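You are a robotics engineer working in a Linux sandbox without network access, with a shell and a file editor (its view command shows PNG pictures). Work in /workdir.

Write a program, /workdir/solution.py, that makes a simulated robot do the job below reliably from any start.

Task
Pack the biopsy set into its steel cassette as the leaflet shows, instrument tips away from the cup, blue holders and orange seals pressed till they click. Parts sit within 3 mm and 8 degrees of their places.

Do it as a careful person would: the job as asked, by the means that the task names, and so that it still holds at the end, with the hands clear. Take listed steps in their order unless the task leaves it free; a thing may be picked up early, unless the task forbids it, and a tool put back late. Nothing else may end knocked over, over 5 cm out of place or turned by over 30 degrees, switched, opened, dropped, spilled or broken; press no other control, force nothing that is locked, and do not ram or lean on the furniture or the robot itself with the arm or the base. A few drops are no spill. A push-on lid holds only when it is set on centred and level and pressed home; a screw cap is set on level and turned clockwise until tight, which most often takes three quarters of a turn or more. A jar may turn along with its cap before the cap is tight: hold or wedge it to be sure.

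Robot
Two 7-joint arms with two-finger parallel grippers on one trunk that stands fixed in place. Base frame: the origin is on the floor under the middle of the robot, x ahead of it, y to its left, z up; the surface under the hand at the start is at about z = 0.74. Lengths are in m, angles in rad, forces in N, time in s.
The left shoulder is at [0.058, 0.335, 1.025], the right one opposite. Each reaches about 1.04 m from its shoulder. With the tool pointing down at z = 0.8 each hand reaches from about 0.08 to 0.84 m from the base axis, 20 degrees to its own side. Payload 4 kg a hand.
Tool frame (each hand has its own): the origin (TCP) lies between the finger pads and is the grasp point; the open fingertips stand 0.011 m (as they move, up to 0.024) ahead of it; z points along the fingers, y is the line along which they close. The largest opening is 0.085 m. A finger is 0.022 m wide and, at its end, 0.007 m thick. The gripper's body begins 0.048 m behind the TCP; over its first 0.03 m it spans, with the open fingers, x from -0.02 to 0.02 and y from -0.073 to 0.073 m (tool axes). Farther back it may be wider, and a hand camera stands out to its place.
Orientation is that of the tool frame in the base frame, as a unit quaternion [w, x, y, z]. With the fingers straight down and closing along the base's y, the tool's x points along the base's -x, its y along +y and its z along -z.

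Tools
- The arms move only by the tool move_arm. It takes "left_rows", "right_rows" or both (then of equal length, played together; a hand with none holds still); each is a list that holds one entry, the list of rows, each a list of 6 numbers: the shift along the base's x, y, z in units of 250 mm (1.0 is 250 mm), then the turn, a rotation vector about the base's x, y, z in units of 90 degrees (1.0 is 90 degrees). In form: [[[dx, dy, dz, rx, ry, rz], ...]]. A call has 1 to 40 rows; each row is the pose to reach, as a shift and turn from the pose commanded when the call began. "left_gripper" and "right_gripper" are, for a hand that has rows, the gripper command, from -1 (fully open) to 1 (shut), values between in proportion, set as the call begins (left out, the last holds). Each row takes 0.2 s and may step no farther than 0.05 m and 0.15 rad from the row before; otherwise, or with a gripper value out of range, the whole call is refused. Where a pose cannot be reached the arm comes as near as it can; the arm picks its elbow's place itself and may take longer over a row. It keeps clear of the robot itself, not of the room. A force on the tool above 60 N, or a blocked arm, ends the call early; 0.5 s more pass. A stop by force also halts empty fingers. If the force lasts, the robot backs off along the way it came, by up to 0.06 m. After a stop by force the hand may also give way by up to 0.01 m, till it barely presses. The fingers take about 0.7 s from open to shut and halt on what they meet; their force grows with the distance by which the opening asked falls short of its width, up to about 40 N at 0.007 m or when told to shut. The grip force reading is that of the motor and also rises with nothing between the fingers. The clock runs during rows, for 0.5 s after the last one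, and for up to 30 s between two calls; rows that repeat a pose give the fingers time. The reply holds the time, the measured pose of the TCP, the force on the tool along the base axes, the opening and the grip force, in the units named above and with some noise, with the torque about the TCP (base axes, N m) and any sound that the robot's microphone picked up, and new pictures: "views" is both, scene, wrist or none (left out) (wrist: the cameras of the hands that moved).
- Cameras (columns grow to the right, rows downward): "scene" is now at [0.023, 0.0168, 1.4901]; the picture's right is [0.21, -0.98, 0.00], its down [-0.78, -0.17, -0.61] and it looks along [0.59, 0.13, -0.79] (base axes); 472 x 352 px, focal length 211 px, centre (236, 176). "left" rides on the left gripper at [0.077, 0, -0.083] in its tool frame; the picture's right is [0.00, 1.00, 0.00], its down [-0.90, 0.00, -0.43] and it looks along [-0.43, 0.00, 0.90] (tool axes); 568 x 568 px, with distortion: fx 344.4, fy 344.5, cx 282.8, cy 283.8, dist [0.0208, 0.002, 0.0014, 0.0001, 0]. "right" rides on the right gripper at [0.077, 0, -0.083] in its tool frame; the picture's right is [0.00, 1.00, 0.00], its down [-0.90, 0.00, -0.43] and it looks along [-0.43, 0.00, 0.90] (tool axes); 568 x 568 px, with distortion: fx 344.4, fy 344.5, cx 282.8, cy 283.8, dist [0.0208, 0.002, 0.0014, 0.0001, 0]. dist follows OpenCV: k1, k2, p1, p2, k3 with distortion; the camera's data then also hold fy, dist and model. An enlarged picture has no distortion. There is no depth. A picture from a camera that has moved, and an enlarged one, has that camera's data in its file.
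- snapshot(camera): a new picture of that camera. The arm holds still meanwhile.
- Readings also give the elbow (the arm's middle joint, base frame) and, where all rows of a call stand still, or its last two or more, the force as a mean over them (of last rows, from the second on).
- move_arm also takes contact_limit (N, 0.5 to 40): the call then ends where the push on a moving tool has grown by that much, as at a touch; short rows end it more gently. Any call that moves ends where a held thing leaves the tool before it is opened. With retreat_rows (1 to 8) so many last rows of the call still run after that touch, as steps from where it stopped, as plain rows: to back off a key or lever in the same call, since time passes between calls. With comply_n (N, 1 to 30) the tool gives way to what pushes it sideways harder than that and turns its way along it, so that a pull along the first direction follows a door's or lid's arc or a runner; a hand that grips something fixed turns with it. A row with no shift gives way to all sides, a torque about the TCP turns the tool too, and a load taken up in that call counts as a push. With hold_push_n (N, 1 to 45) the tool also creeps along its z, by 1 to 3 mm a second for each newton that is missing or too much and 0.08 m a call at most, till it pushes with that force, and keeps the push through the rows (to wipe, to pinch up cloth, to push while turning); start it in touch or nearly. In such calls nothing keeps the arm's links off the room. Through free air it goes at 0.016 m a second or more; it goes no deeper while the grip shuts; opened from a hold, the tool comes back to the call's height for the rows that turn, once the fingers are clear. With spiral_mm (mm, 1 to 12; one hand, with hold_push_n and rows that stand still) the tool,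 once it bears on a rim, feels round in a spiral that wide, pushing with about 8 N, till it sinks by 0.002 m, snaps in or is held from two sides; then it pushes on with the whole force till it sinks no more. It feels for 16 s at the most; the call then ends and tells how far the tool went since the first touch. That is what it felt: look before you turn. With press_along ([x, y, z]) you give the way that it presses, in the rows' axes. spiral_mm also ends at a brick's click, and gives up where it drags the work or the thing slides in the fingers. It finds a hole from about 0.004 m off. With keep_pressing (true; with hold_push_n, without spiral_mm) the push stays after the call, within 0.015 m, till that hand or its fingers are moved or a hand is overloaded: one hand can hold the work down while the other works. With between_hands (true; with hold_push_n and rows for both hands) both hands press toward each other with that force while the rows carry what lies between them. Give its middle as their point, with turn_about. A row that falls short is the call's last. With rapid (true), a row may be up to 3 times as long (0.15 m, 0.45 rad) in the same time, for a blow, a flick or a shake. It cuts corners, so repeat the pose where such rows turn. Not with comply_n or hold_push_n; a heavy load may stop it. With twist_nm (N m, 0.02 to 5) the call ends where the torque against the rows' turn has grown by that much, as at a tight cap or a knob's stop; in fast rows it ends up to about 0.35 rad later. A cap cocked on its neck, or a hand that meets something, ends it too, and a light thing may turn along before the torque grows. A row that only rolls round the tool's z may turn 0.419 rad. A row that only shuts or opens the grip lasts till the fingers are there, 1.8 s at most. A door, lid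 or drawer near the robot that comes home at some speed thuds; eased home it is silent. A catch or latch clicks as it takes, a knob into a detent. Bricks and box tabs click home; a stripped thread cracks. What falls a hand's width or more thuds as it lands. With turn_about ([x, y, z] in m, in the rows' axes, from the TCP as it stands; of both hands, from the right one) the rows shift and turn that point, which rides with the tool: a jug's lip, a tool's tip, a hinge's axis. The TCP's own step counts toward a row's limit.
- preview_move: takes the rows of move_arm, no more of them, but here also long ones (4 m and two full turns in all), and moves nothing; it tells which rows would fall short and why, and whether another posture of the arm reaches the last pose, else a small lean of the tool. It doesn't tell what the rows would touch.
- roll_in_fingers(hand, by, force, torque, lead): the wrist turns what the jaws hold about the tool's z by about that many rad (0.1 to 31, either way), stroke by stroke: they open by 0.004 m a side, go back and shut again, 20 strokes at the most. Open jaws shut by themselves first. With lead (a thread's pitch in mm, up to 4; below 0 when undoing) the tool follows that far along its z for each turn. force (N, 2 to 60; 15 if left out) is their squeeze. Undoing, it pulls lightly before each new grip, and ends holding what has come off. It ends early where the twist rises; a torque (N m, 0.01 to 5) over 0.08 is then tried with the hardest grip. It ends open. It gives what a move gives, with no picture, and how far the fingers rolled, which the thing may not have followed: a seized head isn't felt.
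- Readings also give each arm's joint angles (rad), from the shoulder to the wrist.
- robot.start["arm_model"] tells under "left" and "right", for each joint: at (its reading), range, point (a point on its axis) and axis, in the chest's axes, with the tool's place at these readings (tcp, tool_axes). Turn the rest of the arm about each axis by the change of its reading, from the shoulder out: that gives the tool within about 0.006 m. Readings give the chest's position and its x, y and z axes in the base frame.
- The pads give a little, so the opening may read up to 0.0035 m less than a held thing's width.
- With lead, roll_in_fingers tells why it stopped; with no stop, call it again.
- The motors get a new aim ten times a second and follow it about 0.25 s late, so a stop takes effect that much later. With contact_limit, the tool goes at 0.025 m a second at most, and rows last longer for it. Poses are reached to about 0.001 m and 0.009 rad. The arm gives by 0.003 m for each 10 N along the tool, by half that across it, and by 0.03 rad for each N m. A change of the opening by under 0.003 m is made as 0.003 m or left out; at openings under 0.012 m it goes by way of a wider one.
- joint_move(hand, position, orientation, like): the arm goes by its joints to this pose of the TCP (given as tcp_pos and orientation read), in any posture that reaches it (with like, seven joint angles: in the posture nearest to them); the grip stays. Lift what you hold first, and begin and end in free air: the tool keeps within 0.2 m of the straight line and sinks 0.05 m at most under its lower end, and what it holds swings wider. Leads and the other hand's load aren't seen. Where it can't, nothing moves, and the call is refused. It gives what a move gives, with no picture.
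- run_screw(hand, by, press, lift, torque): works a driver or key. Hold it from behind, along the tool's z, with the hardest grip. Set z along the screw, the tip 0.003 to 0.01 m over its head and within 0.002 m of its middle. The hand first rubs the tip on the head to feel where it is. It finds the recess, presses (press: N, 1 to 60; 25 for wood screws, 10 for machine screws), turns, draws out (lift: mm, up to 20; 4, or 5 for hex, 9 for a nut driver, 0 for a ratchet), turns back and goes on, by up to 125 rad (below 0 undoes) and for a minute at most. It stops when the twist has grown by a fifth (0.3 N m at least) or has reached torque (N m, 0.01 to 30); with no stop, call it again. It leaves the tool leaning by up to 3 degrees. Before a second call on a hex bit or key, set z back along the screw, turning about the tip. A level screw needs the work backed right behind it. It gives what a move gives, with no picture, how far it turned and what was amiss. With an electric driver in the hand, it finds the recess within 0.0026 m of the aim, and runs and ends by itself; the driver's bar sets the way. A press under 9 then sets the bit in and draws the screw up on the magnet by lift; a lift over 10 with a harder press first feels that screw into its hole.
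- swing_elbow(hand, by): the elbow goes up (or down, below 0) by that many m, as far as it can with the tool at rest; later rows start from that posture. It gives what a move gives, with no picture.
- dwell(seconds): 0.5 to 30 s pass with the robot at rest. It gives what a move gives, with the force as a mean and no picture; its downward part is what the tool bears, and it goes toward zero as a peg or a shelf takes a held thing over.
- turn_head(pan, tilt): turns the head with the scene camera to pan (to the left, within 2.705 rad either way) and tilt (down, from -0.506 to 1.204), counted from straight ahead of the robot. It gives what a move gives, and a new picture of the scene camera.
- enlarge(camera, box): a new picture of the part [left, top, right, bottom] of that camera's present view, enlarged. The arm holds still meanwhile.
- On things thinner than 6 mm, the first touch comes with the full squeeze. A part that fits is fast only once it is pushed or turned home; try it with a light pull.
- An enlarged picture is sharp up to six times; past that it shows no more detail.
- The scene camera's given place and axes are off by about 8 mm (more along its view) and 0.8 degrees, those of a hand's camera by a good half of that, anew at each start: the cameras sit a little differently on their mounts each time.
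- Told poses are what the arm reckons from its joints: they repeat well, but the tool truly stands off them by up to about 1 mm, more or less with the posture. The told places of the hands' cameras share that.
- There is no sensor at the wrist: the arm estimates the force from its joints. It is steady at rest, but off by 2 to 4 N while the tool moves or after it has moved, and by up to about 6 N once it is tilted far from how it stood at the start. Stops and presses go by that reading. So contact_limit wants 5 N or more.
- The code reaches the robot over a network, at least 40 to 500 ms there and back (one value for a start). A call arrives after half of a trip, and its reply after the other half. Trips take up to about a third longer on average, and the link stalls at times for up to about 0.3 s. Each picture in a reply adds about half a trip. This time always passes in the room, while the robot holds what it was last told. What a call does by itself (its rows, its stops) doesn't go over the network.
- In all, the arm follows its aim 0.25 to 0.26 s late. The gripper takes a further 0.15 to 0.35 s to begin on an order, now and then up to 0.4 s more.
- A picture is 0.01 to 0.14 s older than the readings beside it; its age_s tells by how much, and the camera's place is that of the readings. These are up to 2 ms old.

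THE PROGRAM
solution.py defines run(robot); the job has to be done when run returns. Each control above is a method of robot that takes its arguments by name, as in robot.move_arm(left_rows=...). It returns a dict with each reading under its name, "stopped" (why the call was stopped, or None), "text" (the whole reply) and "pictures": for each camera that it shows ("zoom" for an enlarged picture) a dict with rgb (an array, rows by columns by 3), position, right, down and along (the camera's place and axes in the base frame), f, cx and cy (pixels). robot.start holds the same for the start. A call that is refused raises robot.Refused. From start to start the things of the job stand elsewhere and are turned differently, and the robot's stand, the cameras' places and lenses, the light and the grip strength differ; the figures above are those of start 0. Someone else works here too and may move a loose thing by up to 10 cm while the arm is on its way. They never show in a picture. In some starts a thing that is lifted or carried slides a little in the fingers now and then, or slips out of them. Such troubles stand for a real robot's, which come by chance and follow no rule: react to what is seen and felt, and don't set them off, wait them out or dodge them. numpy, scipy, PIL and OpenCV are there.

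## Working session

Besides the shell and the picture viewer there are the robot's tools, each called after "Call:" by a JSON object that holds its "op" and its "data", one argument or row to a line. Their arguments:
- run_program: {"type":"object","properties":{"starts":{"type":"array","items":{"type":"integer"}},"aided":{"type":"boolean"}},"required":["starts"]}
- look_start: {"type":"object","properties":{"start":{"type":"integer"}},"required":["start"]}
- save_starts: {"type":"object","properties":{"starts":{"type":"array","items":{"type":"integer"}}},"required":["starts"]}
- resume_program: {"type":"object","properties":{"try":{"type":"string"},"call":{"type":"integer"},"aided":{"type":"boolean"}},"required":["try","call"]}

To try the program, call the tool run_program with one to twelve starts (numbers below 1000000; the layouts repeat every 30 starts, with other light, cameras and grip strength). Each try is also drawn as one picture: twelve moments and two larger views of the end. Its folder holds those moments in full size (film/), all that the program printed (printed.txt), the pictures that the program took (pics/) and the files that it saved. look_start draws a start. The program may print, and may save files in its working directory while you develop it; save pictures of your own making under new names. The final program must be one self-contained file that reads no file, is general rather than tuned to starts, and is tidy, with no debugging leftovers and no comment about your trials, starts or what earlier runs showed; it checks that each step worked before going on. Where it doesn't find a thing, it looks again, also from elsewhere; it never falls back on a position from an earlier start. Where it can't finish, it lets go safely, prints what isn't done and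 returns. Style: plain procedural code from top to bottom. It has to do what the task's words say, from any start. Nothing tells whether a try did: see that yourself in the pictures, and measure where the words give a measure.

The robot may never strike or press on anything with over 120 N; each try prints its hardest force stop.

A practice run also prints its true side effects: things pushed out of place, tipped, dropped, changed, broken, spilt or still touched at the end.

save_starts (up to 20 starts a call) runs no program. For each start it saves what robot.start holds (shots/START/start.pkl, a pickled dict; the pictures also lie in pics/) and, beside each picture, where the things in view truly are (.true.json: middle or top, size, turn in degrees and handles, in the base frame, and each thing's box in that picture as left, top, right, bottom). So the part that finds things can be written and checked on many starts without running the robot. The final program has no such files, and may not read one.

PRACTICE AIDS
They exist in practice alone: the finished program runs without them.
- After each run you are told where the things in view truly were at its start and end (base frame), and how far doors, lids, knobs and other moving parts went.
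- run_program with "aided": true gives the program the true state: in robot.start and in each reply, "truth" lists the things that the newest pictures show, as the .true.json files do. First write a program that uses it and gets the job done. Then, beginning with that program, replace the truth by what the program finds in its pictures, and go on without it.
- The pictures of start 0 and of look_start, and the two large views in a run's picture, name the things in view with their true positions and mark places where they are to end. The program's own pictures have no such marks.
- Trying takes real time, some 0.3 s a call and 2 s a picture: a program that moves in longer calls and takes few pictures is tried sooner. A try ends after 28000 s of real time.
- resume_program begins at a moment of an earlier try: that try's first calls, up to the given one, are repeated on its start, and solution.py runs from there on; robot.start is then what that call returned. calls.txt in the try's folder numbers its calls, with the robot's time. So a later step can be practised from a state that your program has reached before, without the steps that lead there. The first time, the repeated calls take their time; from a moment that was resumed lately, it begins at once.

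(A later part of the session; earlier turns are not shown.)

```bash
cd /workdir && cat src/e_see.py src/f_find.py
```

```text
# ---------------------------------------------------------------- finding things in pictures

def hidden(points, eye, things):
    """Which points these things keep from the eye's sight."""
    covered = np.zeros(len(points), bool)
    for name, pose in things:
        local = apply(inverse(pose), points)
        sight = apply(inverse(pose), eye) - local
        for piece in SHAPES[name]["solids"]:
            normals, offsets = piece["planes"][:, :3].T, piece["planes"][:, 3]
            rate = sight @ normals + 1e-12
            crossing = -(local @ normals + offsets + 0.15 * MM) / rate
            covered |= np.where(rate > 0, crossing, 1).min(axis=1) > np.where(rate < 0, crossing, 0).max(axis=1)
    return covered


def in_sight(view, points, things):
    pixels = project(view, points)
    seen = ((pixels > 4) & (pixels < len(view["rgb"]) - 5)).all(axis=1)
    seen[seen] = ~hidden(points[seen], view["camera"][:3, 3], [*things, *fingers(view["tool"], view["width"])])
    return seen


def outline(view, name, pose):
    """The points of a shape's outline and creases that a view shows, and the edges' directions there."""
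    points, directions, n1, n2 = SHAPES[name]["edges"].transpose(1, 0, 2)
    sight = apply(inverse(pose), view["camera"][:3, 3]) - points
    faces = (n1 * sight).sum(axis=1) > 0, (n2 * sight).sum(axis=1) > 0
    shown = (faces[0] != faces[1]) | (faces[0] & ((n1 * n2).sum(axis=1) < 0.5))
    points, directions = apply(pose, points[shown]), directions[shown] @ pose[:3, :3].T
    shown = ~hidden(points, view["camera"][:3, 3], [(name, pose)])
    return points[shown], directions[shown]


def edge_offsets(view, pixels, normals, reach):
    """How far along its normal each pixel's edge lies, within `reach` pixels, and how distinct it is."""
    stride = max(reach / 6, 0.5)
    steps = np.arange(-9, 10) * stride
    image = cv2.GaussianBlur(view["rgb"], (0, 0), max(0.6, 0.7 * stride))
    along = np.c_[-normals[:, 1], normals[:, 0]] * stride
    profile = sum(cv2.remap(image, np.float32((pixels + k * along)[:, None] + steps[:, None] * normals[:, None]),
                            None, cv2.INTER_LINEAR, borderMode=cv2.BORDER_REPLICATE) for k in (-2, 0, 2)) / 3
    slope = length(profile[:, 2:] - profile[:, :-2]) / (length(profile.mean(axis=1))[:, None] + 40)
    before, at, after = slope[:, :-2], slope[:, 1:-1], slope[:, 2:]
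    peaks = np.where((at >= before) & (at > after), at, 0)
    best = (peaks / (peaks + 0.08) * np.exp(-(steps[2:-2] / stride / 7) ** 2)).argmax(axis=1)
    before, at, after, peak = (a[np.arange(len(best)), best] for a in (before, at, after, peaks))
    offsets = steps[2:-2][best] + 0.5 * stride * (after - before) / np.maximum(2 * at - before - after, 1e-6)
    return np.clip(offsets, -8 * stride, 8 * stride), peak ** 2 / (peak ** 2 + 0.03 ** 2)


def refine(views, name, pose, slack, reaches=(4, 2.5, 1.5, 1), axes=np.eye(4), screens=()):
    """Draws a shape onto the edges in the views. Returns its pose and the share of its edges found.

    slack tells how far it may be off along the axes (mm) and about them (degrees).
    """
    slack = np.array(slack) * ([MM] * 3 + [np.pi / 180] * 3)
    frame, start, total = placed_at(axes, apply(pose, SHAPES[name]["middle"])), pose, np.zeros(6)
    for reach in reaches:
        rows, missing, lever = [], 0, placed_at(axes, apply(pose, SHAPES[name]["middle"]))
        for view in views:
            points, directions = outline(view, name, pose)
            seen = in_sight(view, points, screens)
            points, directions, missing = points[seen], directions[seen], missing + np.sum(~seen)
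            if len(points) < 12:
                continue
            pixels, scale = project(view, points), pixel_size(view, frame[:3, 3]) / MM
            normals = unit(project(view, points + MM * directions) - pixels) @ [[0, 1], [-1, 0]]
            offsets, weights = edge_offsets(view, pixels, normals, reach / scale)
            slopes = [((project(view, apply(lever @ nudge(step) @ inverse(lever), points)) - pixels) * normals).sum(axis=1)
                      for step in np.eye(6) * 1e-5]
            rows.append(np.c_[np.transpose(slopes) * 1e5 * scale * slack, offsets * scale, weights,
                              np.full(len(points), max(0.25, 0.7 * scale))])
        if not rows:
            return pose, 0.0
        rows = np.vstack(rows)
        slopes, offsets, weights, fine = rows[:, :6], *rows[:, 6:].T
        step = np.zeros(6)
        for tolerance in (0.6 * reach, 0.4 * reach, 0.25 * reach, 0.2 * reach):
            trust = weights / (1 + ((offsets - slopes @ step) / tolerance) ** 2) ** 2 / tolerance ** 2 * 30 / len(rows)
            step = np.linalg.solve(slopes.T * trust @ slopes + np.eye(6), slopes.T * trust @ offsets - total)
        total += step
        pose = frame @ nudge(total * slack) @ inverse(frame) @ start
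    return pose, np.sum(weights * np.exp(-((offsets - slopes @ step) / (2 * fine)) ** 2)) / (len(rows) + 0.25 * missing)


def likeness(rgb, colour):
    """How well pixels match a colour, from 0 to 1; shade counts for little."""
    wanted = np.log(np.float32(colour) + 10)
    excess = np.log(np.maximum(rgb, 0) + 10) - wanted
    shade = excess.mean(axis=-1)
    hue = length(excess - shade[..., None]) / (0.07 + 0.3 * length(wanted - wanted.mean()))
    return np.exp(-hue ** 2 - (shade / 0.6) ** 2)


def colour_match(view, name, pose):
    """How well the coloured solid of a part agrees with the picture."""
    part = SHAPES[name]
    points = apply(pose, part["middle"] + 0.7 * (part["solids"][0]["edges"][:, 0] - part["middle"]))
    pixels = project(view, points[in_sight(view, points, [])]).round().astype(int)
    return likeness(view["rgb"][pixels[:, 1], pixels[:, 0]], part["colour"]).mean() if len(pixels) else 0.0


def ground_at(point, name=None):
    """The height at which a part rests there: on its stand, the cassette's floor, the board or the table."""
    x, y, _ = apply(inverse(state["board"]), point) / MM
    if name in INSTRUMENTS and abs(x + 74) < 15 and abs(y - 221) < 60:
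        level = 17.7
    elif name == "lid" and abs(x + 83) < 40 and abs(y) < 40:
        level = 16
    elif abs(x - 80) < 70 and abs(y) < 115:
        level = 12
    else:
        level = 8 if abs(x) < 170 and abs(y) < 290 else 0
    return state["board"][2, 3] + level * MM


def stood(name, orientation, spot):
    """The pose of a shape that stands on the ground with its middle over a spot."""
    middle, corners = (apply(orientation, SHAPES[name][key]) for key in ("middle", "corners"))
    return placed_at(orientation, [*(spot - middle)[:2], ground_at(spot, name) - corners[:, 2].min()])


def stood_in_line(view, name, orientation, pixel):
    """The same, with its middle on the ray through a pixel."""
    pose = stood(name, orientation, cast(view, pixel, state["board"][2, 3] + 15 * MM)[0])
    return stood(name, orientation, cast(view, pixel, apply(pose, SHAPES[name]["middle"])[2])[0])


def edge_field(view, plane, half, pixel):
    """The strength and direction of the edges on a plane, as two channels of the doubled angle."""
    image = np.log(cv2.GaussianBlur(rectify(view, view["rgb"], plane, half, pixel), (0, 0), 0.7) + 25)
    slope = (cv2.Sobel(image, cv2.CV_32F, 1, 0) + 1j * cv2.Sobel(image, cv2.CV_32F, 0, 1)) / 8
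    field = (slope ** 2).sum(axis=2) / ((np.abs(slope) ** 2).sum(axis=2) + 0.025 ** 2)
    return np.float32(np.dstack([field.real, field.imag]))


def scan(view, name, pixel, orientations, reach):
    """Slides a shape's outline about a pixel in each orientation. Returns scores and poses, best first."""
    level = shift(*cast(view, pixel, state["board"][2, 3] + 8 * MM)[0])
    cell = np.clip(SHAPES[name]["size"] / 110, 0.7 * MM, 2 * MM)
    radius, leeway = int((0.62 * SHAPES[name]["size"] + 16 * MM) / cell), int(reach / cell)
    field = edge_field(view, level, (radius + leeway) * cell, cell)
    results = []
    for orientation in orientations:
        points, directions = outline(view, name, stood_in_line(view, name, orientation, pixel))
        a, b = ((cast(view, project(view, p), level[2, 3]) - level[:3, 3]) / cell for p in (points, points + MM * directions))
        doubled = 2 * np.arctan2((b - a)[:, 1], (b - a)[:, 0])
        cells = np.clip(a[:, :2].round().astype(int) + radius, 0, 2 * radius)
        kernel = np.zeros((2 * radius + 1, 2 * radius + 1, 2), np.float32)
        np.add.at(kernel, (cells[:, 1], cells[:, 0]), -np.c_[np.cos(doubled), np.sin(doubled)] / len(points))
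        _, score, _, (u, v) = cv2.minMaxLoc(cv2.matchTemplate(field, kernel, cv2.TM_CCORR))
        spot = apply(level, np.array([u - leeway, v - leeway, 0]) * cell)
        results.append((score, stood_in_line(view, name, orientation, project(view, spot))))
    return sorted(results, key=lambda result: -result[0])


def coloured_spots(view, name):
    """The pixels at which a part's colour gathers in a patch of about its size."""
    middle = cast(view, [len(view["rgb"]) / 2] * 2, state["board"][2, 3] + 15 * MM)[0]
    scale = pixel_size(view, middle)
    small = cv2.resize(view["rgb"], None, fx=0.5, fy=0.5, interpolation=cv2.INTER_AREA)
    like = likeness(small, SHAPES[name]["colour"])
    sigma = np.ptp(SHAPES[name]["solids"][0]["corners"], axis=0).max() / 4 / (2 * scale)
    gathered = cv2.GaussianBlur(like, (0, 0), sigma) - cv2.GaussianBlur(like, (0, 0), 2.5 * sigma)
    peaks = (gathered >= cv2.dilate(gathered, np.ones((2 * int(1.5 * sigma) + 3,) * 2))) & (gathered > 0.025)
    pixels = (np.argwhere(peaks)[np.argsort(-gathered[peaks]), ::-1] * 2 + 0.5).reshape(-1, 2)
    spots = cast(view, pixels, middle[2])
    along = apply(inverse(state["board"]), spots)[:, 0]
    return pixels[(along > -0.215) & (along < 0.37) & in_sight(view, spots, screens())][:14 if name in ("cup", "white bush") else 6]


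def middle_of(name, pose):
    return apply(pose, SHAPES[name]["middle"])


def core(name, pose):
    """Points inside the coloured solid of a part."""
    return apply(pose, 0.8 * SHAPES[name]["solids"][0]["edges"][:, 0] + 0.2 * SHAPES[name]["middle"])


def overlap(first, second):
    return cKDTree(core(*first)).query(core(*second))[0].min() < 2.5 * MM or length(middle_of(*first) - middle_of(*second)) < 11 * MM


def possible(name, pose, solids):
    """Whether a part could be there: on the table, and inside no fixture and no packed part."""
    upper = core(name, pose)
    upper = upper[upper[:, 2] >= np.percentile(upper[:, 2], 75)]
    return (apply(inverse(state["board"]), middle_of(name, pose))[0] > -0.212 and gaps(upper, solids).min() > -0.5 * MM
            and not any(overlap((name, pose), thing) for thing in packed_things() if thing[0] == name))


def screens():
    return [thing for thing in fixtures() if thing[0] in ("walls", "leaflet")]


def fit_loose(views, name, pose, tilt=None):
    tilt = tilt or (7 if name in ("bar", "block") else 4)
    pose, quality = refine(views, name, pose, (5, 5, 3, tilt, tilt, 5), screens=screens())
    quality *= min(1, 0.4 + max(colour_match(view, name, pose) for view in views)) * (0.8 if pose[2, 2] < -0.7 else 1)
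    return {"name": name, "pose": pose, "quality": quality}


def guess_poses(view, name, any_way_up):
    """Level poses on the ground in which a part would explain a patch of its colour, the likeliest first."""
    size = SHAPES[name]["size"]
    step, guesses = int(np.clip(0.6 / size, 3, 15)), []
    for pixel in coloured_spots(view, name):
        for rest, period in RESTS[KIND[name]][:3 if any_way_up else 1 if name == "cup" else 2]:
            ranked = scan(view, name, pixel, [turn(Z, yaw) @ rest for yaw in range(0, period, step)], 0.2 * size + 6 * MM)
            turned_round = [r for r in ranked if angle_between(r[1][:3, 2], ranked[0][1][:3, 2]) > 120]
            guesses += ranked[:1] + turned_round[:1]
    return [pose for score, pose in sorted(guesses, key=lambda guess: -guess[0])
            if score > 0.2 and colour_match(view, name, pose) > 0.15]


def detect(view, name, any_way_up=False):
    """All that looks like this part in a view."""
    solids = obstacles(fixtures() + packed_things())
    found = [fit_loose([view], name, pose) for pose in guess_poses(view, name, any_way_up) if possible(name, pose, solids)]
    return [part for part in found if part["quality"] > 0.3 and possible(name, part["pose"], solids)]


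def count_loose(name):
    """How many parts of this name are not yet packed."""
    return [step[0] for step in STEPS].count(name) - [thing[0] for thing in state["packed"]].count(name)


def remember(found):
    """Keeps, of the old and the new sightings, the best that agree with the set and with each other."""
    kept = []
    for part in sorted(found + state["loose"], key=lambda part: -part["quality"]):
        refuted = any(name == part["name"] and length(spot - middle_of(name, part["pose"])) < 10 * MM
                      and part["quality"] < quality + 0.1 for name, spot, quality in state["refuted"])
        if not refuted and [k["name"] for k in kept].count(part["name"]) < count_loose(part["name"]) and not any(
                overlap((part["name"], part["pose"]), (k["name"], k["pose"])) for k in kept):
            kept.append(part)
    state["loose"] = kept


def forget(part):
    state["loose"] = [kept for kept in state["loose"] if kept is not part]


def take_stock(view, but=None, any_way_up=None):
    """Brings the list of loose parts up to date with a view; what it fails to show counts as doubtful."""
    for part in state["loose"]:
        if part["name"] != but and in_sight(view, core(part["name"], part["pose"]), screens()).mean() > 0.8:
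            part["quality"] = max(0.2, fit_loose([view], part["name"], part["pose"])["quality"])
    remember([part for name in KIND if name != but and count_loose(name) for part in detect(view, name, name == any_way_up)])
    note("stock", "; ".join("%s %.2f %s" % (p["name"], p["quality"], np.round(middle_of(p["name"], p["pose"]) / MM).astype(int).tolist()) for p in state["loose"]))  #D


# ---------------------------------------------------------------- looking for parts

def look_round(hand, dx=0.0, dy=0.0):
    """Pictures of the table on a hand's side."""
    views = []
    for x, y in ((0.19, 0.13), (0.19, 0.4), (-0.11, 0.4), (-0.11, 0.13)):
        spot = apply(state["board"], np.array([x + dx, (y + dy) * SIDE[hand], 0]))
        look_from(hand, spot + [-0.06, 0, 0.38])
        views.append(photo(hand, spot, 0.21))
    return views


def find_leaflet(views):
    """Fits the leaflet's stand, which the hands have to keep clear of."""
    def fit(guess, reaches):
        return refine(views, "leaflet", guess, (15, 15, 0.5, 0.1, 0.1, 4), reaches)

    rough = max((fit(state["board"] @ shift(x, y) @ turn(Z, yaw), (16, 10, 6, 3)) for x in (0.19, 0.215)
                 for y in np.arange(-3, 4) * 0.022 for yaw in (-4, 4)), key=lambda result: result[1])[0]
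    state["leaflet"] = max((fit(rough @ shift(x * MM, y * MM) @ turn(Z, yaw), (4, 3, 2)) for x in (-6, 0, 6)
                            for y in (-6, 0, 6) for yaw in (-2.5, 0, 2.5)), key=lambda result: result[1])[0]
    note("leaflet", brief(inverse(state["board"]) @ state["leaflet"] @ shift(0.0965)))  #D


def settle(views, part):
    """Where a fitted part is nearly level on even ground, sets it down exactly and fits it there again."""
    name, pose = part["name"], part["pose"]
    for rest, _ in RESTS[KIND[name]]:
        up, wanted = pose[2, :3], rest[2, :3] * [1, np.sign(pose[2, 1] + 1e-9), 1]
        if KIND[name] not in ("block", "bar", "lid"):
            wanted = np.r_[unit(up[:2] + 1e-9) * length(wanted[:2]), wanted[2]]
        level = stood(name, placed_at(pose, 0) @ spin(np.cross(wanted, up)), middle_of(name, pose))
        tilt, above = angle_between(up, wanted), (middle_of(name, pose) - middle_of(name, level))[2]
        if tilt < 7 and -8 * MM < above < 6 * MM:
            level, quality = refine(views, name, level, (3, 3, 0.2, 0.1, 0.1, 2), screens=screens())
            if (tilt < 2.5 and above < 1.5 * MM) or quality > 0.85 * refine(views, name, pose, [0.1] * 6, (1,), screens=screens())[1]:
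                return {**part, "pose": level}
    sunk = [ground_at(corner) - corner[2] for corner in apply(pose, SHAPES[name]["corners"])]
    return {**part, "pose": shift(z=max([depth for depth in sunk if depth < 3.5 * MM] + [0])) @ pose}


def look_twice(hand, pose, spot, halves):
    """Two pictures of a spot, from points that lie diagonally across the part that stands there in a pose."""
    ahead = unit((spot - shoulder(hand)) * [1, 1, 0])
    by_leaflet = apply(inverse(state["board"]), spot)[0] > 0.15
    eye = spot + (0.3 * Z - 0.05 * ahead if by_leaflet else 0.22 * Z - 0.02 * ahead)
    yaw = heading(max(pose[:3, :3].T, key=lambda axis: length(axis[:2])))
    across = min((turn(Z, yaw + angle)[:3, 0] for angle in (45, 135)), key=lambda way: abs(way @ ahead))
    views = []
    for side, half in zip((-1, 1), halves):
        look_from(hand, eye + 0.075 * side * across)
        views.append(photo(hand, spot, half))
    return views


def leaned(part):
    """A part's pose, leaned in several ways about its middle."""
    middle = shift(*middle_of(part["name"], part["pose"]))
    yaw = heading(max(part["pose"][:3, :3].T[::-1], key=lambda axis: length(axis[:2])))
    return [middle @ turn(turn(Z, yaw + way)[:3, 0], angle) @ inverse(middle) @ part["pose"]
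            for way in (0, 90, 180, 270) for angle in (16, 34)]


def fit_astray(views, name, spot, leeway):
    """Fits for a part that may lie on top of other things or lean on them; its colour alone leads the way."""
    masks = [{**view, "rgb": np.dstack([np.float32(np.minimum(2 * likeness(view["rgb"], SHAPES[name]["colour"]), 1)) * 200] * 3)}
             for view in views]

    def fit(pose):
        return fit_loose(views, name, refine(masks, name, pose, (8, 8, 8, 15, 15, 10), (7, 4, 2.5), screens=screens())[0])

    fits, solids = [], obstacles(fixtures() + packed_things())
    for view in views:
        guesses = [pose for pose in guess_poses(view, name, True) if length(middle_of(name, pose) - spot) < leeway + 0.02]
        for pose in guesses[:6]:
            ray = view["camera"][:3, 3] - middle_of(name, pose)
            fits += [fit(shift(*ray / ray[2] * rise * MM) @ pose) for rise in (0, 13, 28, 45)]
    for count in (5, 2):
        fits = sorted((part for part in fits if not any(overlap((name, part["pose"]), thing) for thing in packed_things())),
                      key=lambda part: -part["quality"])[:count]
        fits += [fit(pose) for part in fits for pose in leaned(part)]
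    return [{**part, "quality": 0.9 * part["quality"]} for part in fits if possible(name, part["pose"], solids)]


def examine(part):
    """Looks at a part's place from two sides. Returns the part with its exact pose, or None if it is not there."""
    name, spot, leeway = part["name"], middle_of(part["name"], part["pose"]), part.get("leeway", 0.025)
    usual, solids = USUAL_FIT[KIND[name]], obstacles(fixtures() + packed_things())
    views = look_twice(nearer_hand(spot), part["pose"], spot, np.maximum((0.13, 0.045 + leeway), 0.6 * SHAPES[name]["size"]))
    guesses = [part] + [guess for view in views for guess in detect(view, name, any_way_up=True)]
    fits = [fit_loose(views, name, shift(z=rise) @ guess["pose"]) for guess in guesses for rise in (0, 7 * MM)
            if length(middle_of(name, guess["pose"]) - spot) < leeway]
    fits = [fit for fit in fits if possible(name, fit["pose"], solids)] + [{**part, "quality": 0}]
    plain = max(fit["quality"] for fit in fits)  #D
    if max(fit["quality"] for fit in fits) < 0.85 * usual:
        fits += fit_astray(views, name, spot, leeway)
    best = max(fits, key=lambda fit: fit["quality"])
    note("examine", name, "%.2f/0 %.2f/1" % (plain, best["quality"]), brief(best["pose"]), versus(name, best["pose"]))  #D
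    forget(part)
    if best["quality"] < 0.62 * usual:
        state["refuted"].append((name, spot, min(part["quality"], 0.6)))
        take_stock(views[0])
        return None
    best = settle(views, best)
    note("settled", brief(best["pose"]), versus(name, best["pose"]))  #D
    remember([{**best, "quality": 2}])
    take_stock(views[0], but=name)
    found = state["loose"][0]
    found["quality"] = best["quality"]
    return found if length(middle_of(name, best["pose"]) - spot) < 0.04 else examine(found)


def locate(name):
    """Finds a loose part: where it was last seen, else round that place, else all over the table."""
    def urgency(part):
        aside = np.abs(apply(inverse(state["cassette"]), middle_of(name, part["pose"])))
        return part["quality"] + (aside[0] < 0.08 and aside[1] < 0.145)

    for offsets in ((0, 0), (0.05, -0.13), (-0.03, 0.13)):
        for attempt in range(4):
            part = max((part for part in state["loose"] if part["name"] == name), key=urgency, default=None)
            found = part and examine(part)
            if found:
                return found
            if part and attempt == 0:
                spot = middle_of(name, part["pose"])
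                look_from(nearer_hand(spot), spot + [-0.06, 0, 0.36])
                take_stock(photo(nearer_hand(spot), spot, 0.18), any_way_up=name)
        for hand in HANDS:
            for view in look_round(hand, *offsets):
                take_stock(view, any_way_up=name)
    state["refuted"] = []
    raise Trouble("it is nowhere to be seen")
```

```bash
cd /workdir && cat src/g_plan.py src/h_hand.py
```

```text
# ---------------------------------------------------------------- choosing grips

FLAT_LEANS = (0, 8, 16, 24, 32, 40)
ROUND_LEANS = (0, 8, 16, 24, 32, 38, 52, 70, 90, 110, 128, 142)


def grip(frame, width, lean, x, z, cost=0.0, gives=False):
    """The tool in a part's frame: fingertips at (x, z) of a frame, closing along its y and leaning about it."""
    pose = frame @ shift(x * MM, 0, z * MM) @ turn(Y, -lean) @ DOWN @ shift(z=-fingertip(width * MM))
    return {"pose": pose, "width": width * MM, "cost": cost, "gives": gives}


def corner_drop(lean):
    """How far the corner of a leaning fingertip lies under its middle (mm)."""
    return 11 * abs(np.sin(np.radians(lean)))


def both_ways(leans):
    return sorted({sign * lean for lean in leans for sign in (-1, 1)})


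def awkward(lean):
    """A slight lean that lifts the camera shows best where a held part is."""
    return min(((lean - 14) / 30) ** 2, 1.5)


def flat_grips(frame, width, bottom, rim, places=(0,)):
    return [grip(frame, width, lean, x, max(bottom, rim + 2 + corner_drop(lean)), awkward(lean) + x / 18)
            for x in places for lean in both_ways(FLAT_LEANS)]


def turning_grips(frame, width, radius, bottom, top, rim):
    """Grips from all round a section; the steep ones clear the seat's rim, the others the ground when it lies."""
    grips = []
    for lean in both_ways(ROUND_LEANS):
        x = -np.sign(lean) * max(corner_drop(90 - lean) + 1.5 - radius, -4)
        if abs(lean) <= 32:
            x, z = 0, max(bottom, rim + 2 + corner_drop(lean))
        elif abs(lean) <= 52:
            z = max(bottom, 2 + corner_drop(lean))
        else:
            z = min((bottom + top) / 2, top - 2 - corner_drop(lean) if abs(lean) >= 128 else top)
        grips.append(grip(frame, width, lean, x, z, awkward(lean)))
    return grips


def round_grips(radius, bottom, top, rim):
    """The same for a round part, and grips on its two ends for when it lies hard by something."""
    ends = [grip(seat(0, 0, top / 2, ON_SIDE), top, 0, x, -3.5, 1.5) for x in (-6, 0, 6)]
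    return turning_grips(UPRIGHT, 2 * radius, radius, bottom, top, rim) + ends


ACROSS = turn(Z, 90)
GRIPS = {
    "block": flat_grips(UPRIGHT, 24, 8, 6, (0, 25)) + turning_grips(ACROSS, 72, 12, 6, 15, 6),
    "bar": flat_grips(UPRIGHT, 12, 11, 7.5, (0, 30, 55)) + [
        grip(seat(x, 0, 11.5, turn(X, side)) @ turn(Z, way), 23, lean, 0, corner_drop(lean) - 4.8, abs(lean) / 60,
             gives=x > 0 and lean * (way - 90) >= 0)
        for x in (45, 0) for side in (-90, 90) for way in (0, 180) for lean in both_ways(FLAT_LEANS)],
    "instrument": [grip(LYING @ turn(Z, way), 14, lean, x, corner_drop(lean) / 2 - 3.5, awkward(lean) + abs(x) / 12)
                   for x in (0, -20, 20) for way in (0, 180) for lean in both_ways(FLAT_LEANS)],
    "bush": round_grips(6.5, 17, 29, 11),
    "vial": round_grips(8, 21, 32, 10),
    "cup": round_grips(18, 12, 28, 7),
    "seal": round_grips(9, 5.5, 17, 1.5),
    "lid": flat_grips(UPRIGHT, 14, 8, 4.5) + flat_grips(ACROSS, 60, 8, 4.5),
}
OPEN_TO_TAKE, OPEN_TO_LEAVE, DETOUR = 8 * MM, 4 * MM, 3.0
MEETINGS = [shift(0.5, 0, 0.88) @ turn(Z, yaw) @ turn(X, roll) for yaw in range(0, 360, 30) for roll in (-60, -45, -30, 30, 45, 60)]


def symmetries(name):
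    return np.array([turn(Z, angle) for angle in range(0, 360, 180 if KIND[name] in ("block", "bar", "lid") else 15)])


def free_places(name, solids):
    """Poses on free, even ground in which a part can be set down to be gripped anew."""
    halo = np.array([turn(Z, angle)[:3, 0] * 0.018 for angle in range(0, 360, 45)])
    offsets = sorted(itertools.product(np.arange(-2, 3) * 0.02, repeat=2), key=length)
    places = []
    for x, y in ((-0.12, -0.21), (0.08, -0.21), (0.08, 0.21), (-0.05, -0.36), (0.05, 0.36)):
        for rest, period in RESTS[KIND[name]][:2]:
            for yaw, (dx, dy) in itertools.product(range(0, period, 45), offsets):
                if places and places[-1][0] == (x, y, period, yaw):
                    continue
                pose = stood(name, turn(Z, yaw) @ rest, apply(state["board"], np.array([x + dx, y + dy, 0])))
                points = (apply(pose, SHAPES[name]["edges"][::9, 0])[:, None] + halo).reshape(-1, 3)
                ground = [ground_at(points[i]) for i in (*points.argmin(axis=0), *points.argmax(axis=0))]
                points[:, 2] = ground[0] + 2 * MM
                if np.ptp(ground) == 0 and gaps(points, solids).min() > MM:
                    places.append(((x, y, period, yaw), pose))
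    return [pose for _, pose in places]


def crowding(tool, width, solids):
    """A cost for how near the gripper comes to things; inf where it would run into one."""
    gap = gaps(apply(tool, gripper_points(width)), solids) / MM
    return np.inf if gap.min() < -1.2 else np.sum(2 * np.maximum(1 - gap / 4, 0) ** 2 + 10 * np.maximum(0.2 - gap, 0))


def hands_clash(giver, giver_width, taker, taker_width):
    clouds = apply(giver, gripper_points(giver_width + OPEN_TO_TAKE)), apply(taker, gripper_points(taker_width + OPEN_TO_TAKE))
    return cKDTree(clouds[0]).query(clouds[1], distance_upper_bound=0.012)[0].min() < np.inf


def plan(name, goal, part=None, holder=None):
    """The cheapest way to bring a resting or held part to its goal; with no goal, to any free place.

    It may lead over free places and, for a bar, from hand to hand. Returns its stops in order, each as
    (what to do, hand, number of the grip, pose of the part).
    """
    grips, turns, solids = list(GRIPS[KIND[name]]), symmetries(name), obstacles(surroundings(but=part))
    nodes = [("seat", goal)] if goal is not None else []
    if holder:
        held = state["held"][holder]
        grips[held["grip"]] = {**grips[held["grip"]], "pose": inverse(held["pose"])}
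    else:
        nodes.append(("start", part["pose"]))
        for tilt in (-12, 12) if KIND[name] in ("block", "bar") else ():
            tilted = spin(part["pose"][:3, 0] * np.radians(tilt)) @ placed_at(part["pose"], 0) @ shift(*-SHAPES[name]["middle"])
            nodes.append(("askew", shift(*middle_of(name, part["pose"]) + 2.5 * MM * Z) @ tilted))
    nodes += [("place", pose) for pose in free_places(name, solids)] + [("meeting", pose) for pose in MEETINGS * (name == "bar")]
    roles, poses = np.array([role for role, _ in nodes]), np.array([pose for _, pose in nodes])
    gives, meeting = np.array([g["gives"] for g in grips]), roles == "meeting"

    # The tables run over node, hand, grip and symmetry.
    tools = poses[:, None, None] @ turns[None, None] @ np.array([g["pose"] for g in grips])[None, :, None]
    cost = np.stack([postures(hand, tools.reshape(-1, 4, 4))[1].reshape(tools.shape[:3]) for hand in HANDS], axis=1)
    cost += np.array([g["cost"] for g in grips])[:, None] + DETOUR * (roles == "askew")[:, None, None, None]
    for hand, number in state["doubts"]:
        cost[:, HANDS.index(hand), number] += 1
    lowest = (tools[..., 2, :3] @ SHAPES["palm"]["corners"].T).min(axis=-1) + tools[..., 2, 3]
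    cost += np.where((lowest < state["board"][2, 3] + 10 * MM) | (tools[..., 2, 2] > -0.3), np.inf, 0)[:, None]
    for h, hand in enumerate(HANDS):
        cost[meeting, h] += np.where(-tools[meeting][..., 1, 2] * SIDE[hand] > 0.3, 0, np.inf)
    cost[np.ix_(meeting, [0, 1], gives, [1])] = np.inf
    cannot_put = np.where(np.isin(roles, ("start", "askew"))[:, None] | np.outer(meeting, ~gives), np.inf, 0)[:, None]
    cannot_take = np.where((roles == "seat")[:, None] | np.outer(meeting, gives), np.inf, 0)[:, None]
    ends, checked = roles == ("place" if goal is None else "seat"), set()

    while True:
        put, take = cost.min(axis=3) + cannot_put, cost.min(axis=3) + cannot_take
        carry = np.full(put.shape[1:], np.inf)
        for _ in range(5):
            leave = (take + carry).min(axis=2)
            onward = DETOUR + np.where(meeting[:, None], leave[:, ::-1], leave.min(axis=1, keepdims=True))
            onward[ends] = 0
            carry = (put + onward[:, :, None]).min(axis=0)
        route = []
        if holder:
            h, g = HANDS.index(holder), held["grip"]
            total = carry[h, g]
        else:
            totals = np.where(np.isin(roles, ("start", "askew"))[:, None, None], take + carry, np.inf)
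            n, h, g = np.unravel_index(totals.argmin(), totals.shape)
            total, route = totals.min(), [("take", n, h, g)]
        if total == np.inf:
            raise Trouble("no grip reaches it")
        while True:
            n = (put[:, h, g] + onward[:, h]).argmin()
            route.append((roles[n], n, h, g))
            if ends[n]:
                break
            options = take[n] + carry + np.where(meeting[n] & (np.arange(2) == h), np.inf, 0)[:, None]
            h, g = np.unravel_index(options.argmin(), options.shape)
            route.append(("take", n, h, g))
        stops, settled = [], True
        for i, (action, n, h, g) in enumerate(route):
            s = cost[n, h, g].argmin()
            stops.append((action, HANDS[h], g, poses[n] @ turns[s]))
            if (n, g, s) not in checked:
                checked.add((n, g, s))
                spare = OPEN_TO_LEAVE / 2 if action == "seat" else OPEN_TO_TAKE
                cost[n, :, g, s] += crowding(tools[n, g, s], grips[g]["width"] + spare, solids)
                settled = False
            if action == "take" and meeting[n]:
                giving = grips[route[i - 1][3]]
                if hands_clash(poses[n] @ giving["pose"], giving["width"], tools[n, g, s], grips[g]["width"]):
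                    cost[meeting, :, g, s], settled = np.inf, False
        if settled:
            note("plan", name, "%.2f" % total, len(checked), *["| %s %s g%d %.1f %s" % (a, hand, g, cost[r[1], r[2], g].min(), np.round(np.r_[(pose @ grips[g]["pose"])[:3, 3] / MM, np.degrees(rotvec(pose @ grips[g]["pose"] @ DOWN))]).astype(int).tolist()) for (a, hand, g, pose), r in zip(stops, route)])  #D
            return stops


# ---------------------------------------------------------------- handling parts

def line_up(hand, target):
    """Goes to a pose and trims the aim until the readings agree with it."""
    aim = target
    for _ in range(4):
        if not move(hand, aim, rest=2):
            raise Trouble("stopped while lining up")
        miss, tilt = (target - tool_pose(hand))[:3, 3], rotvec(target @ inverse(tool_pose(hand)))
        if length(miss[:2]) < 0.35 * MM and abs(miss[2]) < 1.2 * MM and length(tilt) < 0.006:
            return
        aim = placed_at(spin(0.6 * tilt) @ aim, aim[:3, 3] + 0.6 * miss)


def advance(hand, point, way=-Z):
    """Feels its way along a direction to the level of a point. Returns how far short of it the tool stays."""
    def short():
        return (point - tool_pose(hand)[:3, 3]) @ way

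    move(hand, shift(*way * short()) @ state["aim"][hand], step=3 * MM, rest=1, contact_limit=6)
    return short()


def back_off(hand, distance, way=-Z):
    move(hand, shift(*-way * distance) @ tool_pose(hand), step=0.012)
    if distance > 0.02:
        state["aim"][hand] = tool_pose(hand)


def last_look(hand, name, pose, slack, axes=np.eye(4)):
    """Fits a part once more, as the hand that is about to take it sees it."""
    view = photo(hand, middle_of(name, pose), max(0.6 * SHAPES[name]["size"], 0.035))
    seen, quality = refine([view], name, pose, slack, axes=axes, screens=screens())
    match = colour_match(view, name, seen)
    note("last look", name, "%.2f %.2f" % (quality, match), brief(placed_at(seen @ inverse(pose), middle_of(name, seen) - middle_of(name, pose))), versus(name, seen))  #D
    if quality < 0.3 or match < 0.1:
        raise Trouble("it is no longer there")
    return seen


def close_on(hand, name, pose, number, way):
    """Brings the open fingers round a part, shuts them and notes how it lies in them."""
    chosen = GRIPS[KIND[name]][number]
    tool = pose @ chosen["pose"]
    line_up(hand, shift(*-way * 0.022) @ tool)
    short = advance(hand, tool[:3, 3], way)
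    if short < 2.5 * MM:
        if short > 0.8 * MM:
            back_off(hand, 0.5 * MM, way)
        before = tool_pose(hand)
        move(hand, width=0)
        if -5 * MM < opening(hand) - chosen["width"] < 1.5 * MM:
            off = inverse(before) @ tool
            in_hand = shift(off[0, 3], 0, off[2, 3]) @ spin(Y * rotvec(off)[1]) @ inverse(chosen["pose"])
            state["held"][hand] = {"name": name, "pose": in_hand, "grip": number, "width": chosen["width"], "tries": 0}
            return
        move(hand, width=chosen["width"] + OPEN_TO_TAKE)
    back_off(hand, 0.045, way)
    raise Trouble("the fingers missed it")


def pick(hand, part, pose, number):
    """Picks a resting part up; pose is the part's as the grip was planned for it."""
    name, chosen = part["name"], GRIPS[KIND[part["name"]]][number]
    park(other(hand))
    state["doubts"].append((hand, number))
    travel(hand, shift(z=0.045) @ pose @ chosen["pose"], width=chosen["width"] + OPEN_TO_TAKE)
    seen = last_look(hand, name, part["pose"], (1.5, 1.5, 0.3, 0.3, 0.3, 1.5))
    close_on(hand, name, seen @ inverse(part["pose"]) @ pose, number, -Z)
    state["doubts"].pop()
    forget(part)
    move(hand, shift(z=0.03) @ state["aim"][hand], step=0.01)


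def sight_held(hand):
    """Measures how a part lies in the fingers now."""
    held = state["held"][hand]
    name = held["name"]
    view = photo(hand, middle_of(name, held_pose(hand)), max(0.6 * SHAPES[name]["size"], 0.028))
    pose, quality = refine([view], name, view["tool"] @ held["pose"], (1, 0.5, 2, 0.7, 3, 0.7), axes=view["tool"])
    note("in hand", name, "%.2f" % quality, brief(inverse(view["tool"]) @ pose @ inverse(held["pose"])), versus(name, pose))  #D
    if quality > 0.25:
        held["pose"] = inverse(view["tool"]) @ pose


def let_go(hand, way=-Z):
    held = state["held"].pop(hand, {"width": opening(hand)})
    move(hand, width=held["width"] + OPEN_TO_LEAVE)
    if state["reply"][hand + "_grasp_force"] > 10:
        move(hand, width=opening(hand) + OPEN_TO_LEAVE)
    back_off(hand, 0.045, way)


def hand_over(giver, pose, number, taken_as):
    """Holds a part out in a pose and takes it with the other hand."""
    taker, name = other(giver), state["held"][giver]["name"]
    chosen = GRIPS[KIND[name]][number]
    park(taker)
    travel(giver, pose @ inverse(state["held"][giver]["pose"]))
    sight_held(giver)
    tool = held_pose(giver) @ inverse(pose) @ taken_as @ chosen["pose"]
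    way = tool[:3, 2]
    travel(taker, shift(*-way * 0.05) @ tool, width=chosen["width"] + OPEN_TO_TAKE)
    seen = last_look(taker, name, tool @ inverse(chosen["pose"]), (1.2, 1.2, 1.2, 0.7, 0.7, 0.7))
    close_on(taker, name, seen, number, way)
    let_go(giver, tool_pose(giver)[:3, 2])
    park(giver)


def set_down(hand, pose):
    """Sets the held part on a free place."""
    name = state["held"][hand]["name"]
    travel(hand, shift(z=0.02) @ pose @ inverse(state["held"][hand]["pose"]))
    sight_held(hand)
    tool = pose @ inverse(state["held"][hand]["pose"])
    line_up(hand, shift(z=0.015) @ tool)
    advance(hand, tool[:3, 3] - 2 * MM * Z)
    back_off(hand, 0.3 * MM)
    state["loose"].append({"name": name, "pose": held_pose(hand), "quality": 0.9})
    let_go(hand)
```

```bash
cd /workdir && cat src/i_pack.py src/z_run.py; cat src/t_drop.py; cat build.sh
```

```text
# ---------------------------------------------------------------- packing

def press(hand, level, unloaded, most):
    """Pushes down, harder step by step, until a click, a level or a force (N) is reached.

    The loaded arm gives way outward, so the aim goes inward as it goes deeper.
    """
    spot, aim, heard = tool_pose(hand)[:3, 3], state["aim"][hand], state["clicks"]
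    inward, lag = unit((shoulder(hand) - spot) * [1, 1, 0]), min(spot[2] - aim[2, 3], 3 * MM)
    for _ in range(10):
        load = force(hand) - unloaded
        if state["clicks"] > heard or load[2] > most or tool_pose(hand)[2, 3] < level:
            break
        aim = shift(*(0.4 * (spot - tool_pose(hand)[:3, 3]) + 0.1 * MM * load)[:2], -4 * MM) @ aim
        deeper = (tool_pose(hand) - aim)[2, 3] - lag - 1.5 * MM
        if not move(hand, shift(*0.32 * deeper * inward) @ aim, step=2.2 * MM, rest=1):
            break


def press_on_top(hand, name, goal, orientation, hardest):
    """Presses a part with the lower edge of the shut fingertips; tells by click or height whether it is home."""
    top = apply(goal, np.array([12.5 * MM * (name == "block"), 0, SHAPES[name]["corners"][:, 2].max()]))
    tool = placed_at(orientation, top) @ shift(11 * MM * np.clip(10 * orientation[2, 0], -1, 1), 0, -fingertip(0))
    travel(hand, shift(z=0.025) @ tool, width=0)
    line_up(hand, shift(z=0.014) @ tool)
    unloaded, heard = force(hand), state["clicks"]

    def is_home(allowance):
        return state["clicks"] > heard if name in CLICKING else -2.5 * MM < (tool_pose(hand) - tool)[2, 3] < allowance

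    advance(hand, tool[:3, 3] - 4 * MM * Z)
    if state["clicks"] == heard:
        press(hand, tool[2, 3] - 3 * MM, unloaded, 22)
    load, lag = (force(hand) - unloaded)[2], (state["aim"][hand] - tool_pose(hand))[:3, 3]
    note("on top %.1f" % ((tool_pose(hand) - tool)[2, 3] / MM), "load %.0f" % load)  #D
    if load > 18 and not is_home(0.7 * MM):
        move(hand, shift(*lag * (hardest / load - 1)) @ state["aim"][hand], step=4 * MM, rest=3)
    home = is_home(2 * MM)
    note("PRESSED ON TOP", name, "%.1f" % ((tool_pose(hand) - tool)[2, 3] / MM), home)  #D
    back_off(hand, 0.04)
    return home


def feel_for_seat(hand, tool, depth, allowance):
    """Lowers the held part onto its seat, each time a little farther aside, till it sinks to within an allowance."""
    line_up(hand, shift(z=depth + 3 * MM) @ tool)
    above, heard = state["aim"][hand], state["clicks"]
    for hop in range(22):
        aside = shift(*turn(Z, 137.5 * hop)[:3, 1] * 0.42 * MM * np.sqrt(max(hop - 1, 0)))
        lift = [aside @ above] * 3 * (hop > 0)
        move(hand, *lift, shift(z=-max(depth + 4 * MM, 11 * MM)) @ aside @ above, step=3 * MM, rest=1)
        miss, tilt = (aside @ tool - tool_pose(hand))[:3, 3], rotvec(tool @ inverse(tool_pose(hand)))
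        note("    hop", hop, np.round((tool_pose(hand) - tool)[:3, 3] / MM, 1).tolist(), np.round(np.degrees(-tilt), 1).tolist())  #D
        if state["clicks"] > heard or -miss[2] < allowance:
            note("HOPS", hop)  #D
            return
        above = placed_at(spin(0.5 * tilt * Z) @ above, above[:3, 3] + 0.6 * miss * [1, 1, 0])
    back_off(hand, depth + 0.02)
    raise Trouble("it does not go in")


def insert(hand, seat_in_cassette, depth):
    """Puts the held part into its seat, presses it home if it is a push fit, and lets go."""
    held = state["held"][hand]
    name, heard = held["name"], state["clicks"]
    held["tries"] += 1
    travel(hand, shift(z=depth + 0.012) @ state["cassette"] @ seat_in_cassette @ inverse(held["pose"]))
    sight_held(hand)
    sight_cassette(photo(hand, (state["cassette"] @ seat_in_cassette)[:3, 3], 0.1))
    tool, unloaded = state["cassette"] @ seat_in_cassette @ inverse(held["pose"]), force(hand)
    feel_for_seat(hand, tool, depth, depth - 1.4 * MM if name in PUSH_FITS else depth / 2)
    if name in PUSH_FITS and state["clicks"] == heard:
        press(hand, tool[2, 3] - (4 * MM if name in CLICKING else 0), unloaded, 26)
    note("INSERTED", name, "%.1f" % ((tool_pose(hand) - tool)[2, 3] / MM), "clicks", state["clicks"] - heard)  #D
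    back_off(hand, 0.5 * MM)
    let_go(hand)


def in_place(part, goal, aside=2.2, above=2.2, tilt=5):
    """Whether a part was seen at its goal, within so many mm and degrees."""
    off = (middle_of(part["name"], part["pose"]) - middle_of(part["name"], goal)) / MM
    return (part["quality"] > 0.3 and length(off[:2]) < aside and off[2] < above
            and angle_between(part["pose"][:3, 2], goal[:3, 2]) < tilt)


def view_cassette(hand, spot, half):
    """Two pictures of a spot in the cassette, with their cameras placed by the holes in its floor."""
    views, seen_as = look_twice(hand, state["cassette"], spot, (half, half)), []
    for view in views:
        sight_cassette(view)
        seen_as.append(state["cassette"])
    views[0]["camera"] = seen_as[1] @ inverse(seen_as[0]) @ views[0]["camera"]
    return views


def fit_seated(views, name, goal):
    covers = screens() + [thing for thing in packed_things() if thing[0] != name]
    fits = [refine(views, name, shift(z=rise) @ goal, [3] * 6, screens=covers) for rise in (0, 4 * MM, 8 * MM)]
    pose, quality = max(fits, key=lambda fit: fit[1] - 0.02 * (fit[0] - goal)[2, 3] / MM)
    note("CHECK", name, "%.2f" % quality, brief(placed_at(pose @ inverse(goal), middle_of(name, pose) - middle_of(name, goal))), versus(name, pose))  #D
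    return {"name": name, "pose": pose, "quality": quality}


def make_sure(hand, name, seat_in_cassette):
    """Looks at a part that was put in without a click, and presses it from above if it is a push fit."""
    orientation = tool_pose(hand)
    views = view_cassette(hand, middle_of(name, state["cassette"] @ seat_in_cassette), max(0.07, 0.6 * SHAPES[name]["size"]))
    goal = state["cassette"] @ seat_in_cassette
    part = fit_seated(views, name, goal)
    if name not in PUSH_FITS:
        home = in_place(part, goal)
    else:
        home = in_place(part, goal, aside=4, above=11, tilt=14) and any(
            press_on_top(hand, name, goal, orientation, hardest) for hardest in (48, 52, 56))
    if not home:
        state["loose"].append({**part, "quality": 1})
        raise Trouble("it is not in its place")


def pack(name, seat_in_cassette, depth):
    """Does one step of the leaflet; after a mishap it finds the part again and starts afresh."""
    state["doubts"], mishap = [], "it was only moved about"
    for _ in range(12):
        try:
            holder = next(iter(state["held"]), None)
            part = None if holder else locate(name)
            goal = state["cassette"] @ seat_in_cassette
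            if part and name not in CLICKING and in_place(part, goal):
                forget(part)
                return
            stops = plan(name, None if holder and state["held"][holder]["tries"] > 1 else goal, part, holder)
            for i, (action, hand, number, pose) in enumerate(stops):
                if action == "take" and i == 0:
                    pick(hand, part, pose, number)
                elif action == "meeting":
                    hand_over(hand, pose, *stops[i + 1][2:])
                elif action == "place":
                    set_down(hand, pose)
                    break
                elif action == "seat":
                    heard = state["clicks"]
                    insert(hand, seat_in_cassette @ inverse(goal) @ pose, depth * MM)
                    if name not in CLICKING or state["clicks"] <= heard:
                        make_sure(hand, name, seat_in_cassette)
                    return
        except (Trouble, state["robot"].Refused) as trouble:
            mishap = trouble
            note("TROUBLE", name, trouble)  #D
            state["troubles"] = state.get("troubles", 0) + 1  #D
            if state["troubles"] > 9: break  #D
    raise Trouble("%s: %s" % (name, mishap))


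def review_packed():
    """Before the lid goes on: a part that lay loosely in its seat and is no longer there is to be packed anew."""
    centre = state["cassette"][:3, 3]
    views = view_cassette(nearer_hand(centre), centre, 0.13)
    for name, goal in packed_things():
        if name not in PUSH_FITS:
            part = fit_seated(views, name, goal)
            if not in_place(part, goal, above=2.5):
                state["packed"] = [thing for thing in state["packed"] if thing[0] != name]
                state["loose"].append({**part, "quality": 1})


# ---------------------------------------------------------------- the job

def get_ready():
    """Calibrates both hand cameras on the cassette and takes stock of the table."""
    state["aim"] = {hand: tool_pose(hand) for hand in HANDS}
    state["mount"] = {hand: inverse(tool_pose(hand)) @ told_camera(state["lens"][hand]) for hand in HANDS}
    state["skew"] = {hand: np.eye(4) for hand in HANDS}
    state["balance"] = {hand: np.ones(3, np.float32) for hand in HANDS}
    state["cassette"] = find_cassette("left")
    views = []
    for hand in HANDS:
        state["board"] = state["cassette"] @ shift(-0.08, 0, -FLOOR_HEIGHT)
        state["leaflet"] = state["board"] @ shift(0.185) @ np.diag([1, 1.3, 1, 1])
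        park(other(hand))
        calibrate(hand)
        state["board"] = state["cassette"] @ shift(-0.08, 0, -FLOOR_HEIGHT)
        views += look_round(hand)
    state["board"] = refine(views, "board", state["board"], (2, 2, 0.3, 0.01, 0.01, 1), screens=screens())[0]
    note("board", brief(state["board"]))  #D
    find_leaflet(views)
    remember([part for view in views for name in KIND for part in detect(view, name)])
    note("stock", "; ".join("%s %.2f %s" % (p["name"], p["quality"], np.round(middle_of(p["name"], p["pose"]) / MM).astype(int).tolist()) for p in state["loose"]))  #D


def steps_left():
    return [step for step in STEPS if not any(step[1] is place for _, place in state["packed"])]


def stand_down(hand):
    """Sets down what a hand still holds and takes the hand out of the way."""
    if hand in state["held"]:
        try:
            stops = plan(state["held"][hand]["name"], None, holder=hand)
            if len(stops) > 1:
                raise Trouble("no free place in reach")
            set_down(hand, stops[0][3])
        except Trouble:
            advance(hand, tool_pose(hand)[:3, 3] * [1, 1, 0] + TABLE_HEIGHT * Z)
            let_go(hand)
    park(hand)


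def run(robot):
    state.update(robot=robot, reply=robot.start, lens=robot.start["pictures"], clicks=0,
                 held={}, loose=[], packed=[], refuted=[], doubts=[])
    try:
        get_ready()
        reviews = 0
        while steps_left():
            if steps_left()[0][0] == "lid" and reviews < 1:
                note("STEP review")  #D
                review_packed()
                reviews += 1
            name, seat_in_cassette, depth = steps_left()[0]
            note("STEP", name)  #D
            pack(name, seat_in_cassette, depth)
            state["packed"].append((name, seat_in_cassette))
    except (Trouble, robot.Refused) as trouble:
        print("Stopped,", trouble)
    for hand in HANDS:
        try:
            stand_down(hand)
        except (Trouble, robot.Refused) as trouble:
            print("The", hand, "hand is not parked:", trouble)
    print("Not done: " + ", ".join(step[0] for step in steps_left()) if steps_left() else "The set is packed and sealed.")
# ---------------------------------------------------------------- dev harness: drops parts on purpose
def get_ready():
    """Calibrates both hand cameras on the cassette and takes stock of the table."""
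    state["aim"] = {hand: tool_pose(hand) for hand in HANDS}
    state["mount"] = {hand: inverse(tool_pose(hand)) @ told_camera(state["lens"][hand]) for hand in HANDS}
    state["skew"] = {hand: np.eye(4) for hand in HANDS}
    state["balance"] = {hand: np.ones(3, np.float32) for hand in HANDS}
    state["cassette"] = find_cassette("left")
    views = []
    for hand in HANDS:
        state["board"] = state["cassette"] @ shift(-0.08, 0, -FLOOR_HEIGHT)
        state["leaflet"] = state["board"] @ shift(0.185) @ np.diag([1, 1.3, 1, 1])
        park(other(hand))
        calibrate(hand)
        state["board"] = state["cassette"] @ shift(-0.08, 0, -FLOOR_HEIGHT)
        views += look_round(hand)
    state["board"] = refine(views, "board", state["board"], (2, 2, 0.3, 0.01, 0.01, 1), screens=screens())[0]
    note("board", brief(state["board"]))  #D
    find_leaflet(views)
    remember([part for view in views for name in KIND for part in detect(view, name)])
    note("stock", "; ".join("%s %.2f %s" % (p["name"], p["quality"], np.round(middle_of(p["name"], p["pose"]) / MM).astype(int).tolist()) for p in state["loose"]))  #D


def steps_left():
    return [step for step in STEPS if not any(step[1] is place for _, place in state["packed"])]


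def stand_down(hand):
    """Sets down what a hand still holds and takes the hand out of the way."""
    if hand in state["held"]:
        try:
            stops = plan(state["held"][hand]["name"], None, holder=hand)
            if len(stops) > 1:
                raise Trouble("no free place in reach")
            set_down(hand, stops[0][3])
        except Trouble:
            advance(hand, tool_pose(hand)[:3, 3] * [1, 1, 0] + TABLE_HEIGHT * Z)
            let_go(hand)
    park(hand)


real_travel, real_locate = travel, locate
def travel(hand, target, width=None):
    todo = state.get("inject")
    if todo is not None and hand in state["held"] and len(state["held"]) == 1 and length((target - state["cassette"] @ state["seat_now"])[:2, 3]) < 0.07:
        state["inject"] = None
        if todo == "slide":
            rng = state["rng"]; pads = shift(z=0.012)
            d = pads @ shift(rng.uniform(-4, 4) * MM, 0, rng.uniform(-5, 0) * MM) @ turn(Y, rng.uniform(-7, 7)) @ inverse(pads)
            state["held"][hand]["pose"] = d @ state["held"][hand]["pose"]
            note("INJECT slide", brief(d))
            return real_travel(hand, target, width)
        way = safe_way(hand, target, 0)
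        d = np.cumsum([0] + [length((a - b)[:3, 3]) for a, b in zip(way, way[1:])])
        k = min(int(np.searchsorted(d, todo * d[-1])), len(way) - 1)
        move(hand, *way[:k + 1])
        note("INJECT drop", "%.2f" % todo, brief(held_pose(hand)))
        held = state["held"].pop(hand)
        move(hand, *(way[k + 1:k + 3] or way[-1:]), width=held["width"] + 0.012)
        state["held"][hand] = held
        move(hand, width=0)
    return real_travel(hand, target, width)


def run(robot):
    state.update(robot=robot, reply=robot.start, lens=robot.start["pictures"], clicks=0,
                 held={}, loose=[], packed=[], refuted=[], doubts=[])
    rng = state["rng"] = np.random.default_rng(int(robot.start["pictures"]["left"]["rgb"].sum()))
    get_ready()
    reviews, failed = 0, []
    while steps_left():
        if steps_left()[0][0] == "lid" and reviews < 1:
            note("STEP review"); review_packed(); reviews += 1
        name, seat_in_cassette, depth = steps_left()[0]
        note("STEP", name)
        u = rng.uniform()
        state["inject"], state["seat_now"], state["troubles"] = (rng.uniform(0.15, 1.1) if u < P_DROP else "slide" if u < P_DROP + P_SLIDE else None), seat_in_cassette, 5
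        try:
            pack(name, seat_in_cassette, depth)
        except Trouble as trouble:
            note("FAILED", trouble); failed.append(name)
            for hand in HANDS:
                stand_down(hand)
            if name in ("block", "bar", "lid") or len(failed) > 2: break
        state["packed"].append((name, seat_in_cassette))
    for hand in HANDS:
        stand_down(hand)
    print("failed:", failed)
P_DROP, P_SLIDE = 0.55, 0.15
#!/bin/bash
cd /workdir
if [ "$1" = "-f" ]; then cat src/[a-s]_*.py src/z_run.py | grep -v '#D$' > solution.py
else cat src/[a-s]_*.py src/${1:-z_run.py} > solution.py; fi
python3 -m py_compile solution.py && wc -l solution.py
```

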